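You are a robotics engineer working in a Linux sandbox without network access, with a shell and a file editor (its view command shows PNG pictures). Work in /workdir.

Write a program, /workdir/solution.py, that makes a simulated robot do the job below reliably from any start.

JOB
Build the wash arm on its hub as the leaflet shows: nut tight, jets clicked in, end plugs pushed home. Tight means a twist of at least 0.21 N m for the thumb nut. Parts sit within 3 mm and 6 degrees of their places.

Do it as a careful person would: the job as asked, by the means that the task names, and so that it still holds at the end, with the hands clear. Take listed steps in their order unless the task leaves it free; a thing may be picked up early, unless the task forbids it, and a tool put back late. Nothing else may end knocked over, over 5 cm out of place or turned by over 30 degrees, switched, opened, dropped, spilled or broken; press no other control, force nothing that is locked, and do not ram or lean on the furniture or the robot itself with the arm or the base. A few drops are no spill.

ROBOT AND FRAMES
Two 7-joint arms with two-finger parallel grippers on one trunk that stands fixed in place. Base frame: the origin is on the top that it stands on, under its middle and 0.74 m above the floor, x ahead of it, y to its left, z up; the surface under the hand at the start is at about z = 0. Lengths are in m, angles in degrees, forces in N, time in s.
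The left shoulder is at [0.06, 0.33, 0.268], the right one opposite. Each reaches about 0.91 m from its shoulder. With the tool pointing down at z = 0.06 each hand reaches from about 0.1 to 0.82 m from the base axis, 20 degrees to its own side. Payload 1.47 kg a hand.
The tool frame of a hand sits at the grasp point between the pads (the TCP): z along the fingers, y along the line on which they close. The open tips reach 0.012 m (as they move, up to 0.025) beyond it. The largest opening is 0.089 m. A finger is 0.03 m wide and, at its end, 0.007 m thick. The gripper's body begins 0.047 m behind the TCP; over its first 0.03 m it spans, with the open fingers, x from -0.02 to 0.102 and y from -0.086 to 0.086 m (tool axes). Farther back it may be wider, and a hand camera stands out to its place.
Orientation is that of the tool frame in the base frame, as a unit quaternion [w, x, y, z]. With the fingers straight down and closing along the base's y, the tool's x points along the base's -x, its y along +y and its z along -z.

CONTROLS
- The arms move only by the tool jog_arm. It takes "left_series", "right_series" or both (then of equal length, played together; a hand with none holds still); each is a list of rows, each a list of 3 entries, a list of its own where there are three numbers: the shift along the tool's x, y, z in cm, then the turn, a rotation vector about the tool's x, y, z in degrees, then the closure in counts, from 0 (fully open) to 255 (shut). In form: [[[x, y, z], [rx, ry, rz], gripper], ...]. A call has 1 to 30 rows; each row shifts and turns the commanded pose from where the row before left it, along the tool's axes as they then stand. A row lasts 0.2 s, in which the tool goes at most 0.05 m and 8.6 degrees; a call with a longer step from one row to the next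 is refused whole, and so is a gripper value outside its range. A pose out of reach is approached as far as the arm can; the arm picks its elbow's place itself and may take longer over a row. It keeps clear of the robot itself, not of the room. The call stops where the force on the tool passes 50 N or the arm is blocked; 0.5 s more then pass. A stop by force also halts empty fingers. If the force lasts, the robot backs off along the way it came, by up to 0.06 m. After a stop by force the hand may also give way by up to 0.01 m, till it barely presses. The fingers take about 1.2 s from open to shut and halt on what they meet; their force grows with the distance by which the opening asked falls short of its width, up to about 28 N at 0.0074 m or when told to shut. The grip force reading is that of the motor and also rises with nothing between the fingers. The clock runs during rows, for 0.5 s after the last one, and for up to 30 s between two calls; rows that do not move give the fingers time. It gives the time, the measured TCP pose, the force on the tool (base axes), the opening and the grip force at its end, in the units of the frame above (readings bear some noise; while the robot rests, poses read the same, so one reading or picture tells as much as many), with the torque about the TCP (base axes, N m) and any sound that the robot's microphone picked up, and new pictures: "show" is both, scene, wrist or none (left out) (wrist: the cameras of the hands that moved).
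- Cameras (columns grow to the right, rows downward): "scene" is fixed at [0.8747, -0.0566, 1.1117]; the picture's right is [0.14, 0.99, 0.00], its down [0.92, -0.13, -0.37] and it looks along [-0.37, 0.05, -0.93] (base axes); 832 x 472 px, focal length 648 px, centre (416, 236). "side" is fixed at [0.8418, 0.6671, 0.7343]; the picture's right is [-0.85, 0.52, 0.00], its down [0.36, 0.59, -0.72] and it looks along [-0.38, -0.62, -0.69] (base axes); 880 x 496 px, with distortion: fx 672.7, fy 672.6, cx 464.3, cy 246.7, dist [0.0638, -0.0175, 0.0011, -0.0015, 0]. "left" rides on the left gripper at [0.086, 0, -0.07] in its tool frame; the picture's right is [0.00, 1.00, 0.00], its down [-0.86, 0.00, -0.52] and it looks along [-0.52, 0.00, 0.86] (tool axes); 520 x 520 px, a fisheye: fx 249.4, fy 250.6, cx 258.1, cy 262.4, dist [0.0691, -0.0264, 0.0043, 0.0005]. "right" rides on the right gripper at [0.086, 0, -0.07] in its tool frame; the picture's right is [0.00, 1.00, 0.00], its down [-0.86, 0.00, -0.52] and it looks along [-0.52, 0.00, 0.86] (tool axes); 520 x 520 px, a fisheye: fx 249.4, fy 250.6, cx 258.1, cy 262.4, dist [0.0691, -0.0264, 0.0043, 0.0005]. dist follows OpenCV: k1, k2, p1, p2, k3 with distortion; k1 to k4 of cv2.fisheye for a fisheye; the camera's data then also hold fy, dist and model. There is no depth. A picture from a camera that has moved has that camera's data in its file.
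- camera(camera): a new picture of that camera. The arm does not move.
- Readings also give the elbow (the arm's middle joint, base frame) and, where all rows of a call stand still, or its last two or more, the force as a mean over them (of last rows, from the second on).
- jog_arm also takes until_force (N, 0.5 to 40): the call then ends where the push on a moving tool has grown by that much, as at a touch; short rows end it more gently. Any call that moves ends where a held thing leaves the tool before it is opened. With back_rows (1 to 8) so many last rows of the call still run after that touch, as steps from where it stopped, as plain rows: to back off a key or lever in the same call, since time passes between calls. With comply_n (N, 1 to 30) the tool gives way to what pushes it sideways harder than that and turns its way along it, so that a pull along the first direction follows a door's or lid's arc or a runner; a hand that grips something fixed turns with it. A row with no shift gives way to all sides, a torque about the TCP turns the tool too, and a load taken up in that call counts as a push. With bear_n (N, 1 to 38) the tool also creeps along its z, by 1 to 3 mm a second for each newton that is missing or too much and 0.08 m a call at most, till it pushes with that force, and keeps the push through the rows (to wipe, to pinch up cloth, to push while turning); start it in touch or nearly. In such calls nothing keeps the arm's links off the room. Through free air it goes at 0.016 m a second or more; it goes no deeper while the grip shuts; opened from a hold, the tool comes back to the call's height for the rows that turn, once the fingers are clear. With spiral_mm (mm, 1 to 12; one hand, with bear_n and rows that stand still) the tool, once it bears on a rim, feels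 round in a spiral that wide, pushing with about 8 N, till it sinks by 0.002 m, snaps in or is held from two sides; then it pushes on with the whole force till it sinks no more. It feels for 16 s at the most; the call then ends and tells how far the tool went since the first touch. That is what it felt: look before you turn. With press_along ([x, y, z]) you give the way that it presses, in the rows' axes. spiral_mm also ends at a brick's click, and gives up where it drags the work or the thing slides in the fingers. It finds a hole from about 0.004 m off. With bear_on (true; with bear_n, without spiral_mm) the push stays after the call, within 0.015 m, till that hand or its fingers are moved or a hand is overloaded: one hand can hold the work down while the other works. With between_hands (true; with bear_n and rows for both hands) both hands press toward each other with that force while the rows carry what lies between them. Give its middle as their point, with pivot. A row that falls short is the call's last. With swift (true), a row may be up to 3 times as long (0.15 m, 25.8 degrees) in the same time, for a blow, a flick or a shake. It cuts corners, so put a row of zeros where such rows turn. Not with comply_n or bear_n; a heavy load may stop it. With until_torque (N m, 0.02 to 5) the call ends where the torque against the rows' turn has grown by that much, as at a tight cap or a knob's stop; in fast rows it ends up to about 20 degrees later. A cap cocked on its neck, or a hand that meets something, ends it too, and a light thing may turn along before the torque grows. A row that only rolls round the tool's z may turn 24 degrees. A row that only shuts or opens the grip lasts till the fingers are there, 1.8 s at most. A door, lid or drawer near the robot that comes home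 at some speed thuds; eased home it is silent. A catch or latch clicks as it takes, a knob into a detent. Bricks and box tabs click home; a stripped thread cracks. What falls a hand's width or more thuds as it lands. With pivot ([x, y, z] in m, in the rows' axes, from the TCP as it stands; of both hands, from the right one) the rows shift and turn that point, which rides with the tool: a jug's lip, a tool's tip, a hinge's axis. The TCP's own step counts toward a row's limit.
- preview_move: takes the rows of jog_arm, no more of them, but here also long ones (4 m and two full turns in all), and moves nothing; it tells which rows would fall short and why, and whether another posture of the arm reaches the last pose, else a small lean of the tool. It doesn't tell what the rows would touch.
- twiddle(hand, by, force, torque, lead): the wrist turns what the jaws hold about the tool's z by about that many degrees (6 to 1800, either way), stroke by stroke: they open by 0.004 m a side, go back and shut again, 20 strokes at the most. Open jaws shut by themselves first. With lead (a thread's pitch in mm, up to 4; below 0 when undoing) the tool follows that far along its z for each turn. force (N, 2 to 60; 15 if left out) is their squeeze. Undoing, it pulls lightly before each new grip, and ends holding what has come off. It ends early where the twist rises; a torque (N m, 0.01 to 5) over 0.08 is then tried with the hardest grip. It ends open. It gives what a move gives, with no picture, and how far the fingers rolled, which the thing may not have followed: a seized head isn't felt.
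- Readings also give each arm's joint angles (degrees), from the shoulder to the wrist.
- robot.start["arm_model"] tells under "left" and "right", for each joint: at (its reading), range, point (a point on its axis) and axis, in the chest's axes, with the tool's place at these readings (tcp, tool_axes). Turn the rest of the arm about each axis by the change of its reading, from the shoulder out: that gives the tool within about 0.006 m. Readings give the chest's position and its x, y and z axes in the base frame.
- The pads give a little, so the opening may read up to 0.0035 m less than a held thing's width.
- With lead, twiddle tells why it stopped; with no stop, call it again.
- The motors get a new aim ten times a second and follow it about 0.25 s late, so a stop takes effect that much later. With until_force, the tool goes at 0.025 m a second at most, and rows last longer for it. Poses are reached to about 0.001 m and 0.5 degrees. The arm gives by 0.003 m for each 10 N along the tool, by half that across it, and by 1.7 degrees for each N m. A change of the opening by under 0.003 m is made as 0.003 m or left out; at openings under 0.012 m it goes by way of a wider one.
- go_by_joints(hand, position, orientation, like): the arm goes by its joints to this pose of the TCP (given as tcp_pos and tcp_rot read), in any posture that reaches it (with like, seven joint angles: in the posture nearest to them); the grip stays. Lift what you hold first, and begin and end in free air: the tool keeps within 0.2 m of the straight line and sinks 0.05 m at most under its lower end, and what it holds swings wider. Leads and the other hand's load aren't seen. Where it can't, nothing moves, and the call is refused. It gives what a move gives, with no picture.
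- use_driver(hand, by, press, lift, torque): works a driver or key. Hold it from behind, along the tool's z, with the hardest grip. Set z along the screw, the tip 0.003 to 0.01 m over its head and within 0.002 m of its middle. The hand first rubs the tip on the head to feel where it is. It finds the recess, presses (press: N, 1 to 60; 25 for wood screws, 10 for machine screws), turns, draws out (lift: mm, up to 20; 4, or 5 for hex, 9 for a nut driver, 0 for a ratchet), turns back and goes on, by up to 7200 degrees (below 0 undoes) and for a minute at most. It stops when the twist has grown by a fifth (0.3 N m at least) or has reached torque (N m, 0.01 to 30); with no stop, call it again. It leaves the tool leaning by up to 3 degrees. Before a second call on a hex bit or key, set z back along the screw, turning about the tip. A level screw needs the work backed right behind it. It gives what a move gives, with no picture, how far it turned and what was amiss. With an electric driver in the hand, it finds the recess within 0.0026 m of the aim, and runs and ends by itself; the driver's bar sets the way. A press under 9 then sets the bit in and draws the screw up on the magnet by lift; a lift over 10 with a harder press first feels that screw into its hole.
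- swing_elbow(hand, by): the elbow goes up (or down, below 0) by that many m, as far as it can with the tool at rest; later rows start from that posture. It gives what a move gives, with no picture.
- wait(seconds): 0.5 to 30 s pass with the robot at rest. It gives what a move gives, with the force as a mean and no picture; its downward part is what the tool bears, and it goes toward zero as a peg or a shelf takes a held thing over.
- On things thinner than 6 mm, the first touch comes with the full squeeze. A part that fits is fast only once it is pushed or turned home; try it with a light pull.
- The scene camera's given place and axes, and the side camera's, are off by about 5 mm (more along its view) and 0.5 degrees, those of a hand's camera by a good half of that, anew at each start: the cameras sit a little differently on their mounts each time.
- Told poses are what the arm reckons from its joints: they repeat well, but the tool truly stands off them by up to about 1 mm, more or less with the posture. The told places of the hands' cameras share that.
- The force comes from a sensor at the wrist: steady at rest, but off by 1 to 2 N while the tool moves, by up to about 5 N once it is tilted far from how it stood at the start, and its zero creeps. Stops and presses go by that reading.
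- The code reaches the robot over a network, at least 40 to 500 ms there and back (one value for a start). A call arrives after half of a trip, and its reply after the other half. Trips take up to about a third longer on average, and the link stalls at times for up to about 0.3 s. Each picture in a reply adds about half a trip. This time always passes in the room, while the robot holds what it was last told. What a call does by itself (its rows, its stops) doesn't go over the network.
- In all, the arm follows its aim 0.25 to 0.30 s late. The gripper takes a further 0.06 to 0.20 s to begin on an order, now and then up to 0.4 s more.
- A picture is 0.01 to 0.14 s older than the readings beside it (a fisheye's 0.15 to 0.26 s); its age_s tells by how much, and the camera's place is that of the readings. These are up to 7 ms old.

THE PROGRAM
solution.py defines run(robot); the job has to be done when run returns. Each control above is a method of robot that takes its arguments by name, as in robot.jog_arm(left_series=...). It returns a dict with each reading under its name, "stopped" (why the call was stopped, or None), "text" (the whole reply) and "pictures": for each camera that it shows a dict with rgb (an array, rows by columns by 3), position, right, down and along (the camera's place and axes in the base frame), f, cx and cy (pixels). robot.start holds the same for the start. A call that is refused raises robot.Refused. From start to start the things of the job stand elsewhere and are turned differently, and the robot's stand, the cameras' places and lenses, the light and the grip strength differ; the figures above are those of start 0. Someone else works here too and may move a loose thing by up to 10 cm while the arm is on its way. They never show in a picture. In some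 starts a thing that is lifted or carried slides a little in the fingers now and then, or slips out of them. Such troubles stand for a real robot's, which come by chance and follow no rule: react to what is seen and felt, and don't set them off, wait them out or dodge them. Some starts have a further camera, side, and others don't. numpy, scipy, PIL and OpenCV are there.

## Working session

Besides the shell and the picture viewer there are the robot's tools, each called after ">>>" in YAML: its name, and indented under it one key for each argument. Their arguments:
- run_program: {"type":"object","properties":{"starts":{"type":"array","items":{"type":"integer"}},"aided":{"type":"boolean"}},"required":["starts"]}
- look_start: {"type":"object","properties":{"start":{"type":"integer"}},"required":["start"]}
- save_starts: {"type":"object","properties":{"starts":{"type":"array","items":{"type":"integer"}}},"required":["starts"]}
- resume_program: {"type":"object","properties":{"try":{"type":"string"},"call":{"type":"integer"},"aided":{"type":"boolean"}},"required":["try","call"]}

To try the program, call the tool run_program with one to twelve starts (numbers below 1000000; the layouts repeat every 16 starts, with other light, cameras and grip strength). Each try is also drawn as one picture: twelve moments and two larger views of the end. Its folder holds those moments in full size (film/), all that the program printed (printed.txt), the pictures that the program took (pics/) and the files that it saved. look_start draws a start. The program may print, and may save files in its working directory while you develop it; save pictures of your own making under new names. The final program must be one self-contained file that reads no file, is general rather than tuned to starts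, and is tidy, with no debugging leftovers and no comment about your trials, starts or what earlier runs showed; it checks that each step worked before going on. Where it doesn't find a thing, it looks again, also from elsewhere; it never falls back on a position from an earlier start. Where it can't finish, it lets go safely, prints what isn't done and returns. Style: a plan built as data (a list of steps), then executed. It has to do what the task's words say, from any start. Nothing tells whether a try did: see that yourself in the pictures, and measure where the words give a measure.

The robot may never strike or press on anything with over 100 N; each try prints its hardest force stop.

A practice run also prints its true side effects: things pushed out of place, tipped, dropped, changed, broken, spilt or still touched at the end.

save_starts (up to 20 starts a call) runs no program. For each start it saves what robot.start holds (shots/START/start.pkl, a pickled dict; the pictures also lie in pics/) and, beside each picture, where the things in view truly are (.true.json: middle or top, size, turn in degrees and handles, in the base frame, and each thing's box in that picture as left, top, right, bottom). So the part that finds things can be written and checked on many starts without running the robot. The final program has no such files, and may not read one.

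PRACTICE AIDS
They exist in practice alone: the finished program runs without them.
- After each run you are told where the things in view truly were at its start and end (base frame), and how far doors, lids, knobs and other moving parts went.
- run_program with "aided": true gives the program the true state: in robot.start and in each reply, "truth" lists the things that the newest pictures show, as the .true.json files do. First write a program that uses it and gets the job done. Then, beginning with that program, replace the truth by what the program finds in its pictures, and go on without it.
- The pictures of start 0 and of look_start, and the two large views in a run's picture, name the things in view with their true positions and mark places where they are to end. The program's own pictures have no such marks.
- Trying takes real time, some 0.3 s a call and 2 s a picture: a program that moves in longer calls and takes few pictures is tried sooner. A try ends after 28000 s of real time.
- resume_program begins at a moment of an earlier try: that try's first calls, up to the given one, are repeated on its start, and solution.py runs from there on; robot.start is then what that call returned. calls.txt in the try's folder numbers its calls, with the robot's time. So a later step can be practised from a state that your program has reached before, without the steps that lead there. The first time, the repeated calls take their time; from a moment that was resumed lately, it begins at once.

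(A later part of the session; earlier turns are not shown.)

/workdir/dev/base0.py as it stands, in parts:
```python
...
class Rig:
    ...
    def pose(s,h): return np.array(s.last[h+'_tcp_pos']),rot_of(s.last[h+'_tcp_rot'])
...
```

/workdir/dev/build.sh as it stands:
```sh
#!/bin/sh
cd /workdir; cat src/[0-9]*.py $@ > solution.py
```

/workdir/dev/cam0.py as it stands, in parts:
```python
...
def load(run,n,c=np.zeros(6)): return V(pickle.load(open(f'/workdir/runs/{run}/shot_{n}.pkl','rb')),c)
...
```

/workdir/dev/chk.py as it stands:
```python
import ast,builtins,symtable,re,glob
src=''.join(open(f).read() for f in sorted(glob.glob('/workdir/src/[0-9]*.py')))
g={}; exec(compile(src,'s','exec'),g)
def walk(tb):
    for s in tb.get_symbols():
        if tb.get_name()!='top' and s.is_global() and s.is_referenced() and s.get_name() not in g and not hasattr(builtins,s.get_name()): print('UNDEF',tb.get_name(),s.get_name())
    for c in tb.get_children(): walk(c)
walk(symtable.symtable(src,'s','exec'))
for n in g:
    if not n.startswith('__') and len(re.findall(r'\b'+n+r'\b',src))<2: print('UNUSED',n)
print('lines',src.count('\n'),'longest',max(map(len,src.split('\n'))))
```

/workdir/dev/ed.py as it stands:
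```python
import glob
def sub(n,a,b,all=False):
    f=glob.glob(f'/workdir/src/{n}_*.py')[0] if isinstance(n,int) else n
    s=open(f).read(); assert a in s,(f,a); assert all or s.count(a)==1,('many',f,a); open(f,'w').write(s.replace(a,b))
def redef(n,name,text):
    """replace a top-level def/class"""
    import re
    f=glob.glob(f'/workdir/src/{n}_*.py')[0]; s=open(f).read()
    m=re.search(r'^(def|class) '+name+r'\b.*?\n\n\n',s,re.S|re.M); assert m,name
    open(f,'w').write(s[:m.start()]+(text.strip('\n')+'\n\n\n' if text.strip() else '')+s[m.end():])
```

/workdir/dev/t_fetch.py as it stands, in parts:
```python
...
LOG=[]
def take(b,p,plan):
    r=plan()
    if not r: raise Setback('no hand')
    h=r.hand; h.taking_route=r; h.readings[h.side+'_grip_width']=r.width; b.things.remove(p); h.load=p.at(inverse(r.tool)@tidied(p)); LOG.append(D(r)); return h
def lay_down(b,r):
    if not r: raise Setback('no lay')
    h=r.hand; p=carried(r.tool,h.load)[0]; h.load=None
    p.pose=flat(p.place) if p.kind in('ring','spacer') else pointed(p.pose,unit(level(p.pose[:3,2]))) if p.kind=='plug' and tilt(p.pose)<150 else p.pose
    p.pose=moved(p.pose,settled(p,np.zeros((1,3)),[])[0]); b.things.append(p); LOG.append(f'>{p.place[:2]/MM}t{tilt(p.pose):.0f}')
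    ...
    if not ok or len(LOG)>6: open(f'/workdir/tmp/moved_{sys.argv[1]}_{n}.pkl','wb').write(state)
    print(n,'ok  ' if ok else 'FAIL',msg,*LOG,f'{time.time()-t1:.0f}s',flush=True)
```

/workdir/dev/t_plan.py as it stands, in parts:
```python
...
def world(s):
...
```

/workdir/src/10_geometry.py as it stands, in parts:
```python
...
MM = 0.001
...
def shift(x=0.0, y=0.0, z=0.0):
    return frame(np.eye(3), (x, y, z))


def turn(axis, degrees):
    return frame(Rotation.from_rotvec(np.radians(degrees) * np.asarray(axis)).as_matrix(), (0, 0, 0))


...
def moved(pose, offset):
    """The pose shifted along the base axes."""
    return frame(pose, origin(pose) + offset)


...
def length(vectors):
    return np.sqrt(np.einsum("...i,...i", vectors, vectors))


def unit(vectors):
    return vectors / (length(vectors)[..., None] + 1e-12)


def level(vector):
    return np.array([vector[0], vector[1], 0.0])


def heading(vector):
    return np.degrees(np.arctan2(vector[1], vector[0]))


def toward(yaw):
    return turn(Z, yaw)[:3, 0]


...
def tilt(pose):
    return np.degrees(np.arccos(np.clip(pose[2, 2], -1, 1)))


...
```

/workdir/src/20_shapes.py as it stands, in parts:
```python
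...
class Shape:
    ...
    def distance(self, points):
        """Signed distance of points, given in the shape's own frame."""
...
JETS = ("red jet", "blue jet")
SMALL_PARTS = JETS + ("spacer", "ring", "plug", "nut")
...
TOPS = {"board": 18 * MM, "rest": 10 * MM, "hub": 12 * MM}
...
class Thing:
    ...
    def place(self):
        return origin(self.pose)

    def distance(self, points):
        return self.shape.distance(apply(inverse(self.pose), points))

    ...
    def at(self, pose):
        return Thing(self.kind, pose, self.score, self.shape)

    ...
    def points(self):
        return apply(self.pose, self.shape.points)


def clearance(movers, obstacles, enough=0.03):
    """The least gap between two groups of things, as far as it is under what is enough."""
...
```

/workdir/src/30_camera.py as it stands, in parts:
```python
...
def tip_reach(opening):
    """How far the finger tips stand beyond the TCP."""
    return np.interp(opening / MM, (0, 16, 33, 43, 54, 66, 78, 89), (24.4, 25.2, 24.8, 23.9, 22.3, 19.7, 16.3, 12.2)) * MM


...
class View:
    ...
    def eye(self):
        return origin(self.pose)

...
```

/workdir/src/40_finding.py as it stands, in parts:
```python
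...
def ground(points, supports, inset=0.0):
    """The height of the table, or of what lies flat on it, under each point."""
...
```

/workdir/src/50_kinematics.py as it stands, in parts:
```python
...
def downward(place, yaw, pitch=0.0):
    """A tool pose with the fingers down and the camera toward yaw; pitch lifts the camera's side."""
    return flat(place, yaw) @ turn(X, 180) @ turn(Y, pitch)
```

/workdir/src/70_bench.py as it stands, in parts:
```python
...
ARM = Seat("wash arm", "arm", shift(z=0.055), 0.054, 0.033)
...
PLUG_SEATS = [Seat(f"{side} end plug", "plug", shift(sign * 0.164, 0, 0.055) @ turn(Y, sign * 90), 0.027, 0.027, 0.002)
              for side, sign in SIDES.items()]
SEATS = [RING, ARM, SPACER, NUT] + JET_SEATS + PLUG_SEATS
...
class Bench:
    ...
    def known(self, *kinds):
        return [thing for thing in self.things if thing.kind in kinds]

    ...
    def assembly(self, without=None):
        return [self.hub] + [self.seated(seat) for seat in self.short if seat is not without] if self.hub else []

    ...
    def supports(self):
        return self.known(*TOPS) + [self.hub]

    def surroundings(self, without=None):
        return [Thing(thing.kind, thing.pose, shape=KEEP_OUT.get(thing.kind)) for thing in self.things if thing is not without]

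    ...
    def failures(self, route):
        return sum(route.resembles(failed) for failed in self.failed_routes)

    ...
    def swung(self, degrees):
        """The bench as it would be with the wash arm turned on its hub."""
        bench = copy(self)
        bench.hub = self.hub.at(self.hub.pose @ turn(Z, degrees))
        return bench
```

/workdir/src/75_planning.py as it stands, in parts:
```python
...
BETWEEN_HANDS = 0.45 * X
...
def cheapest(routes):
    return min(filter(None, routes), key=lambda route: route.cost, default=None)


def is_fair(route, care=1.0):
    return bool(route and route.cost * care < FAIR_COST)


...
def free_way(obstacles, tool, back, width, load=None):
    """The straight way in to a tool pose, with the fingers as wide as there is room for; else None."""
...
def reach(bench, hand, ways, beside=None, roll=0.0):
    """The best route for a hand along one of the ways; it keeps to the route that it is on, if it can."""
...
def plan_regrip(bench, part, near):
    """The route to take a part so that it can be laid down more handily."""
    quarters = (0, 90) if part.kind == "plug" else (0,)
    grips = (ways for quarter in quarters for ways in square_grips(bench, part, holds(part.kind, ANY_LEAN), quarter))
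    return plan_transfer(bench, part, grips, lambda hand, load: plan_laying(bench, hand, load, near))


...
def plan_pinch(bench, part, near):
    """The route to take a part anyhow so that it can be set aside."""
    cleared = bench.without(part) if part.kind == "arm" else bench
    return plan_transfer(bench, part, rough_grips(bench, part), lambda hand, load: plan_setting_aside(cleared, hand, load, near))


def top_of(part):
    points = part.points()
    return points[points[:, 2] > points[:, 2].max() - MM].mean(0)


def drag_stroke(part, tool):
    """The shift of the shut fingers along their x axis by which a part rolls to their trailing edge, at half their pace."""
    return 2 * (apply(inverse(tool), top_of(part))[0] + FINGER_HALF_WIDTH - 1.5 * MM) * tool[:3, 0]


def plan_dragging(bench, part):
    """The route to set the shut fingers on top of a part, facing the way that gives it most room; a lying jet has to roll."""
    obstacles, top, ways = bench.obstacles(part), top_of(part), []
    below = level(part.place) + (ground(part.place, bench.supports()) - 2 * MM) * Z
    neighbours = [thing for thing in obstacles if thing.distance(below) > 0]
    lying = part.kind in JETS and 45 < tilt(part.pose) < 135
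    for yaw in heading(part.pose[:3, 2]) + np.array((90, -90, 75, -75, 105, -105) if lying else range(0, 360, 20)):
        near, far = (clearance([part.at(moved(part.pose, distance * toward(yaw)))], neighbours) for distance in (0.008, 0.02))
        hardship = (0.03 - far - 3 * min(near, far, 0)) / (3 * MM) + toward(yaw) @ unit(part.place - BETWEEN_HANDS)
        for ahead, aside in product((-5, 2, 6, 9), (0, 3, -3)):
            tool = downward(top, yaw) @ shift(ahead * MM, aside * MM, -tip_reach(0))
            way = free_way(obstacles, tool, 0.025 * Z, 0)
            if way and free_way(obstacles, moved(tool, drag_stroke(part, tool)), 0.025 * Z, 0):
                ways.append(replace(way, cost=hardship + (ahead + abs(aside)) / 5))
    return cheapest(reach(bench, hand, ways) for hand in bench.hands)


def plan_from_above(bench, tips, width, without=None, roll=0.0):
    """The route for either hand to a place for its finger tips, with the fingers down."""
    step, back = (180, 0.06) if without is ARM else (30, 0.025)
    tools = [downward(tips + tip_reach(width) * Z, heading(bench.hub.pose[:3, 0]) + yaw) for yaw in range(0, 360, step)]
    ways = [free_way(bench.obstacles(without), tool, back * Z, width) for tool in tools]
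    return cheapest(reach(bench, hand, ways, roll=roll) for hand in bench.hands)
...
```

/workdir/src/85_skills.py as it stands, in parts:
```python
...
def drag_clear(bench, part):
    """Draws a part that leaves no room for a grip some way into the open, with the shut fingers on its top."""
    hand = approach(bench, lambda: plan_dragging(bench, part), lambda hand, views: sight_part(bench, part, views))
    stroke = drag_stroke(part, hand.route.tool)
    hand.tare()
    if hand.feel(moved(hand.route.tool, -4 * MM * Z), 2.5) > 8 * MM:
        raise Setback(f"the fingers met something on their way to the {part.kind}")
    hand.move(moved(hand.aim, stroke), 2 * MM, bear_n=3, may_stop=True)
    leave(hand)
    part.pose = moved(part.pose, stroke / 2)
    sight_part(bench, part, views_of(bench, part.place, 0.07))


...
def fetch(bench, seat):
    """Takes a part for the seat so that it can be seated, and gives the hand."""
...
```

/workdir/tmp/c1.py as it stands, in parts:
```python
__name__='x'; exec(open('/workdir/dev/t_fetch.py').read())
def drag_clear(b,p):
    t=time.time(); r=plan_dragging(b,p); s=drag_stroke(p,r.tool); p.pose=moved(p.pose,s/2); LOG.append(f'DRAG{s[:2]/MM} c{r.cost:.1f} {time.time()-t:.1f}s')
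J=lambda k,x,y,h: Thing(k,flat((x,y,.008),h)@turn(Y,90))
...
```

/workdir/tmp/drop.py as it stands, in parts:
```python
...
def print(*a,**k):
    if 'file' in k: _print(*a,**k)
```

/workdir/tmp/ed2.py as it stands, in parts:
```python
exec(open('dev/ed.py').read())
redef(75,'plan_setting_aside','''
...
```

```bash
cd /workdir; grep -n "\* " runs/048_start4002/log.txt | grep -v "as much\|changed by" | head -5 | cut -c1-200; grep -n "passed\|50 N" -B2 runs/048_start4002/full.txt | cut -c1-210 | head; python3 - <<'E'
import glob,json,os
fs=sorted(glob.glob('runs/046_start4000/pics/*.json'),key=lambda f:int(os.path.basename(f).split('_')[0]))
for f in fs:
    n=int(os.path.basename(f).split('_')[0])
    if 300<=n<=392:
        d=json.load(open(f)); print(os.path.basename(f)[:-5],[round(x,2) for x in d['position']],[round(x,1) for x in d['along']],end=' | ')
E
```

```text
73:[116 310s c115 r412]     * jog_arm stopped in row 12 (left hand): the force on the tool passed its limit  
114-114 l jog_arm {'left_series': 2} [611.4 229.6  65. ] E [ 0.1 -0.4 -0.2] 0.3 F [ 0.   0.6 -0.1] q [  9  29   1 106  -1  45 -16] 
115-115 l jog_arm {'left_series': 8, 'until_force': 2.5} [611.3 229.6  40.8] E [ 0.  -0.4  4.6] 0.0 F [0.  0.4 0.4] q [  9  31   1 107  -1  42 -16] stopped in row 8 (left hand): the force on the tool changed by
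116:116 l jog_arm {'left_series': 12, 'bear_n': 3} [629.8 220.3  40.5] E [-2.   1.2 -0.3] 0.0 F [0.2 0.8 0.9] q [ 10  35   1 101  -1  44 -16] stops so far: 1, the hardest at 50 N | stopped in row 12 (left hand)
117:117 l jog_arm {'left_series': 6} [629.4 219.9 138.8] E [-0.4 -0.4 -0.6] 0.0 F [-0.4  0.7 -0.3] q [  9  26   2  97  -1  57 -16] stops so far: 1, the hardest at 50 N
118:118 l jog_arm {'left_series': 1} [628.9 219.  139.4] E [-0.9 -1.3 -0. ] 0.1 F [ 0.   0.4 -0.3] q [ 10  26   2  97  -1  57 -16] stops so far: 1, the hardest at 50 N
119:119 l go_by_joints {} [537.  272.  150.4] E [-0.2  0.2  0.4] 0.3 F [-0.1  0.4  0.1] q [ 10   7  -3 122   0  51   7] stops so far: 1, the hardest at 50 N
120:120 l jog_arm {'left_series': 3, 'show': 'wrist'} [537.4 272.2 149.9] E [ 0.2  0.4 -0.1] 0.5 F [ 0.3  0.2 -0.3] q [ 10   7  -3 121   0  51   7] stops so far: 1, the hardest at 50 N
121:121 l jog_arm {'left_series': 6, 'show': 'wrist'} [587.4 221.8  99.7] E [ 0.2  0.  -0.3] 0.3 F [ 0.2  0.4 -0.2] q [ 12  22  -1 111   1  48  11] stops so far: 1, the hardest at 50 N
122:122 l jog_arm {'left_series': 2} [586.8 221.9 127.4] E [-0.4  0.1  0.2] 0.3 F [ 0.2  0.4 -0.2] q [ 12  19  -1 110   1  51  11] stops so far: 1, the hardest at 50 N
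123:123 l go_by_joints {} [529.6 142.9 150.7] E [-0.8 -0.1  0.7] 0.2 F [ 0.  -0.1  0.4] q [ 19  12   3 116  -1  52  22] stops so far: 1, the hardest at 50 N
302_left [0.46, -0.1, 0.18] [0.2, 0.4, -0.9] | 307_left [0.45, -0.11, 0.18] [0.2, 0.4, -0.9] | 309_left [0.43, -0.04, 0.23] [0.2, 0.4, -0.9] | 312_left [0.62, 0.35, 0.22] [-0.5, 0.0, -0.9] | 313_left [0.67, 0.3, 0.17] [-0.5, 0.0, -0.9] | 319_left [0.65, 0.25, 0.21] [-0.5, 0.0, -0.9] | 320_left [0.7, 0.3, 0.13] [-0.5, 0.0, -0.9] | 329_left [0.58, 0.08, 0.13] [-0.5, 0.0, -0.9] | 331_left [0.53, 0.13, 0.21] [-0.5, -0.0, -0.9] | 338_right [0.54, 0.03, 0.21] [0.0, 0.5, -0.9] | 339_right [0.48, -0.02, 0.13] [0.0, 0.5, -0.9] | 349_right [0.52, -0.33, 0.28] [-0.4, -0.4, -0.9] | 350_right [0.52, -0.26, 0.23] [-0.4, -0.4, -0.9] | 352_right [0.49, -0.24, 0.28] [-0.4, -0.4, -0.9] | 353_right [0.49, -0.17, 0.23] [-0.4, -0.4, -0.9] | 355_right [0.46, -0.44, 0.28] [-0.5, 0.0, -0.9] | 356_right [0.51, -0.39, 0.23] [-0.5, 0.0, -0.9] | 359_right [0.61, -0.26, 0.28] [-0.5, -0.0, -0.9] | 360_right [0.66, -0.21, 0.23] [-0.5, -0.0, -0.9] | 362_right [0.49, -0.25, 0.28] [-0.5, -0.0, -0.9] | 363_right [0.54, -0.3, 0.23] [-0.5, -0.0, -0.9] | 365_right [0.46, -0.16, 0.28] [-0.5, 0.0, -0.9] | 366_right [0.51, -0.21, 0.23] [-0.5, 0.0, -0.9] | 368_right [0.46, -0.34, 0.28] [-0.5, 0.0, -0.9] | 369_right [0.51, -0.39, 0.23] [-0.5, 0.0, -0.9] | 371_right [0.61, -0.26, 0.28] [-0.5, 0.0, -0.9] | 372_right [0.66, -0.21, 0.23] [-0.5, 0.0, -0.9] | 374_right [0.49, -0.25, 0.28] [-0.5, -0.0, -0.9] | 375_right [0.54, -0.3, 0.23] [-0.5, -0.0, -0.9] | 378_right [0.46, -0.16, 0.28] [-0.5, 0.0, -0.9] | 379_right [0.51, -0.21, 0.23] [-0.5, 0.0, -0.9] | 381_right [0.46, -0.34, 0.28] [-0.5, 0.0, -0.9] | 382_right [0.51, -0.39, 0.23] [-0.5, 0.0, -0.9] | 384_right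 [0.61, -0.26, 0.28] [-0.5, 0.0, -0.9] | 385_right [0.66, -0.21, 0.23] [-0.5, 0.0, -0.9] | 387_right [0.61, -0.34, 0.28] [-0.5, -0.0, -0.9] | 388_right [0.66, -0.39, 0.23] [-0.5, -0.0, -0.9] | 
```

```bash
cd /workdir; export OMP_NUM_THREADS=1 OPENBLAS_NUM_THREADS=1; python3 - <<'E'
exec(open('dev/ed.py').read())
redef(75,'plan_dragging','''
def plan_dragging(bench, part):
    """The route to set the shut fingers on top of a part, facing the way that gives it most room.

    A lying jet follows them only by rolling, and what stands on the board is held by its hole or peg.
    """
    floor, lying = ground(part.place, bench.supports()), 45 < tilt(part.pose) < 135
    if floor == TOPS["board"] and not lying:
        return None
    obstacles, ways = bench.obstacles(part), []
    neighbours = [thing for thing in obstacles if thing.distance(level(part.place) + (floor - 2 * MM) * Z) > 0]
    turns = (90, -90, 75, -75, 105, -105) if lying and part.kind in JETS else range(0, 360, 20)
    for yaw in heading(part.pose[:3, 2]) + np.array(turns):
        rooms = [clearance([part.at(moved(part.pose, distance * toward(yaw)))], neighbours) for distance in (0.005, 0.012, 0.02)]
        hardship = (0.03 - rooms[-1]) / (3 * MM) + toward(yaw) @ unit(part.place - BETWEEN_HANDS)
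        for ahead, aside in product((-5, 2, 6, 9), (0, 3, -3)) if min(rooms) > -1.5 * MM else ():
            tool = downward(top_of(part), yaw) @ shift(ahead * MM, aside * MM, -tip_reach(0))
            way = free_way(obstacles, tool, 0.025 * Z, 0)
            if way and free_way(obstacles, moved(tool, drag_stroke(part, tool)), 0.025 * Z, 0):
                ways.append(replace(way, cost=hardship + (ahead + abs(aside)) / 5))
    return cheapest(reach(bench, hand, ways) for hand in bench.hands)
''')
sub(85,'''    """Draws a part that leaves no room for a grip some way into the open, with the shut fingers on its top."""''','''    """Draws a part some way into the open, with the shut fingers on its top."""''')
redef(85,'regrip','''
def make_room(bench, part):
    """Draws a cramped part clear, or else a part that hems it in; gives whether it did."""
    for other in sorted(bench.known(*SMALL_PARTS), key=lambda other: length(other.place - part.place)):
        route = length(other.place - part.place) < 0.05 and plan_dragging(bench, other)
        if route and bench.failures(route) < 2:
            drag_clear(bench, other)
            return True
    return False


def regrip(bench, part, near):
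    """Lays an awkward part on a free spot: more handily if it can be held squarely, else as it comes.

    A small part with no grip, or only with grips that keep failing, is given more room instead.
    """
    def doubt(route):
        return bench.failures(route) + (not is_fair(route)) / 2 if route else np.inf

    small = part.kind in SMALL_PARTS
    square, rough = doubt(small and plan_regrip(bench, part, near)), doubt(plan_pinch(bench, part, near))
    if small and min(square, rough) >= 2 and make_room(bench, part):
        return
    squarely = small and square <= rough
    hand = take(bench, part, partial(plan_regrip if squarely else plan_pinch, bench, part, near))
    bench.failed_routes.append(hand.taking_route)
    lay_down(bench, (plan_laying if squarely else plan_setting_aside)(bench, hand, hand.load, near))
''')
E
python3 dev/chk.py; grep -n "^TOPS" src/*.py; sh dev/build.sh
cat > dev/t_cramp.py <<'E'
"""real fetch() with planning-only skills; 1-3 parts bunched against a wall (board, rest, hub, tray).  t_cramp.py SEED SECS"""
__name__='x'; exec(open('/workdir/dev/t_fetch.py').read())
def drag_clear(b,p):
    r=plan_dragging(b,p); s=drag_stroke(p,r.tool); p.pose=moved(p.pose,s/(2 if p.kind in JETS else 1)); LOG.append(f'D{p.kind[0]}{length(s)/MM:.0f}')
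def trial(b,seat):
    LOG.clear()
    for _ in range(4):
        try: fetch(b,seat); return True
        except Done: return True
        except Setback as e:
            LOG.append(f'[{e}]')
            if any(h.load for h in b.hands) or 'no hand' in str(e): return False
    return False
rng=np.random.default_rng(int(sys.argv[1])); T0=time.time(); n=0
def lying(p): return p.at(turn(Z,rng.choice([rng.uniform(0,360),90*rng.integers(4)]))@turn(Y,90)) if p.kind in JETS+('plug',) else p.at(np.eye(4))
while time.time()-T0<float(sys.argv[2]):
    s=rng.integers(16); b=world(s); seat=SEATS[rng.choice([0,2,3,7,7,7,8,9,9,10,11])]
    for e in SEATS[:SEATS.index(seat)]:
        k=b.known(e.kind)
        if k: b.things.remove(k[rng.integers(len(k))])
        b.short[e]=.018*(e in PLUG_SEATS)
    if not b.known(seat.kind): continue
    b.hub=b.swung(rng.uniform(0,360)).hub
    if ARM in b.short and clearance(b.assembly(),[t for t in b.surroundings() if t.kind in('leaflet','tray')])<.005: continue
    group=b.known(seat.kind)[:2]; others=[t for t in b.known(*JETS) if t not in group]; group+=others[:rng.integers(3)]
    group=[group[i] for i in rng.permutation(len(group))][:3] if len(group)<4 else group[:3]
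    for p in b.known(seat.kind)+group:
        if p in b.things: b.things.remove(p)
    wall=rng.choice(['board']*5+['hub','rest','tray']); W=b.hub if wall=='hub' else (b.known(wall) or b.known('board'))[0]
    u=toward(rng.uniform(0,360)); start=level(W.place)+.3*u; ok=True
    for i,p in enumerate(group):
        q=lying(p); q=q.at(moved(q.pose,start+rng.uniform(-.02,.02)*np.cross(Z,u)*(i>0)-q.points()[:,2].min()*Z))
        solid=[t for t in b.things+b.assembly() if t.kind!='leaflet']
        if clearance([q],solid)<.001: ok=False; break
        for _ in range(200):
            g=clearance([q],solid)
            if g<.0006: break
            q=q.at(moved(q.pose,-u*max(g*.9,.0003)))
        p.pose=q.pose; b.things.append(p); ok&=.25<p.place[0]<b.known('board')[0].place[0]+.2 and length(level(p.place-W.place))<.24
    if not ok or not b.known(seat.kind): continue
    n+=1; t1=time.time(); msg=f'{s} {seat.name[:9]} {wall} '+' '.join(f'{p.kind[0]}{p.place[:2]/MM}h{heading(p.pose[:3,2]):.0f}' for p in group)
    state=pickle.dumps((s,seat.name,(b.hub.kind,b.hub.pose),[(t.kind,t.pose) for t in b.things]))
    ok=trial(b,seat)
    if not ok: open(f'/workdir/tmp/cramp_{sys.argv[1]}_{n}.pkl','wb').write(state)
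    print(n,'ok  ' if ok else 'FAIL',msg,*[x if x[0] in 'S[D' else '>' if x[0]=='>' else 'T' for x in LOG],f'{time.time()-t1:.0f}s',flush=True)
E
(python3 dev/t_cramp.py 1 420 > tmp/u1.txt 2>&1 & python3 dev/t_cramp.py 2 420 > tmp/u2.txt 2>&1; wait); cat tmp/u1.txt tmp/u2.txt | grep -c "ok  "; cat tmp/u1.txt tmp/u2.txt | grep  " D[rbpsn][0-9]\|FAIL\|Error" | cut -c1-220
```

```text
lines 2475 longest 144
src/20_shapes.py:134:TOPS = {"board": 18 * MM, "rest": 10 * MM, "hub": 12 * MM}
2
TypeError: 'numpy.ndarray' object is not callable
TypeError: 'numpy.ndarray' object is not callable
```

```bash
cd /workdir; export OMP_NUM_THREADS=1 OPENBLAS_NUM_THREADS=1; tail -12 tmp/u1.txt | cut -c1-200; sed -i 's/\bstart=level/begin=level/; s/q.pose,start+rng/q.pose,begin+rng/; s/\bu=toward/uu=toward/; s/+.3\*u;/+.3*uu;/; s/np.cross(Z,u)/np.cross(Z,uu)/; s/,-u\*max/,-uu*max/' dev/t_cramp.py; grep -n "top_of\|drag_stroke" dev/*.py | head -5
```

```text
1 ok   7 middle je board b[355. 396.]h-62 T > T 27s
Traceback (most recent call last):
  File "/workdir/dev/t_cramp.py", line 17, in <module>
    s=rng.integers(16); b=world(s); seat=SEATS[rng.choice([0,2,3,7,7,7,8,9,9,10,11])]
                          ~~~~~^^^
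  File "<string>", line 5, in world
TypeError: 'numpy.ndarray' object is not callable
dev/t_cramp.py:4:    r=plan_dragging(b,p); s=drag_stroke(p,r.tool); p.pose=moved(p.pose,s/(2 if p.kind in JETS else 1)); LOG.append(f'D{p.kind[0]}{length(s)/MM:.0f}')
```

```bash
cd /workdir; export OMP_NUM_THREADS=1 OPENBLAS_NUM_THREADS=1; (python3 dev/t_cramp.py 1 480 > tmp/u1.txt 2>&1 & python3 dev/t_cramp.py 2 480 > tmp/u2.txt 2>&1; wait); cat tmp/u1.txt tmp/u2.txt | grep -c "ok  "; cat tmp/u1.txt tmp/u2.txt | grep  " D[rbpsn][0-9]\|FAIL\|Error" | cut -c1-220
```

```text
51
3 ok   2 middle je board b[617. 196.]h-99 r[633. 193.]h58 Dr37 Db37 T > SW-10.0 T 22s
7 ok   6 first end tray p[349. 689.]h174 p[363. 720.]h-90 Dp37 SW-100.0 T 67s
22 ok   2 middle je tray b[380. 133.]h42 r[367. 115.]h0 Db9 Db23 Db37 T > T 24s
8 ok   8 bearing r board r[613. 200.]h0 b[631. 177.]h-90 Dr23 T 22s
10 ok   13 brass spa board s[ 314. -320.]h0 b[ 291. -317.]h90 b[ 303. -344.]h-90 Ds23 T > T 30s
13 ok   13 outer jet board r[ 553. -185.]h-90 r[ 570. -189.]h69 Dr15 Dr37 T 6s
22 ok   7 middle je board r[524. 427.]h-94 b[537. 442.]h-90 r[556. 450.]h-124 Dr37 Db37 T > T 32s
23 ok   6 middle je board b[332. 299.]h93 r[326. 280.]h-38 r[312. 298.]h39 Dr23 Dr37 Db9 Db9 Db15 Dr37 T > [the blue jet cannot be taken the right way] T 45s
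```

```bash
cd /workdir; sh dev/build.sh; python3 dev/chk.py; grep -c "_G\." solution.py; cp solution.py snap/solution_049_plain.py; mkdir -p snap/049; cp src/*.py snap/049/
```

```text
lines 2475 longest 144
0
```

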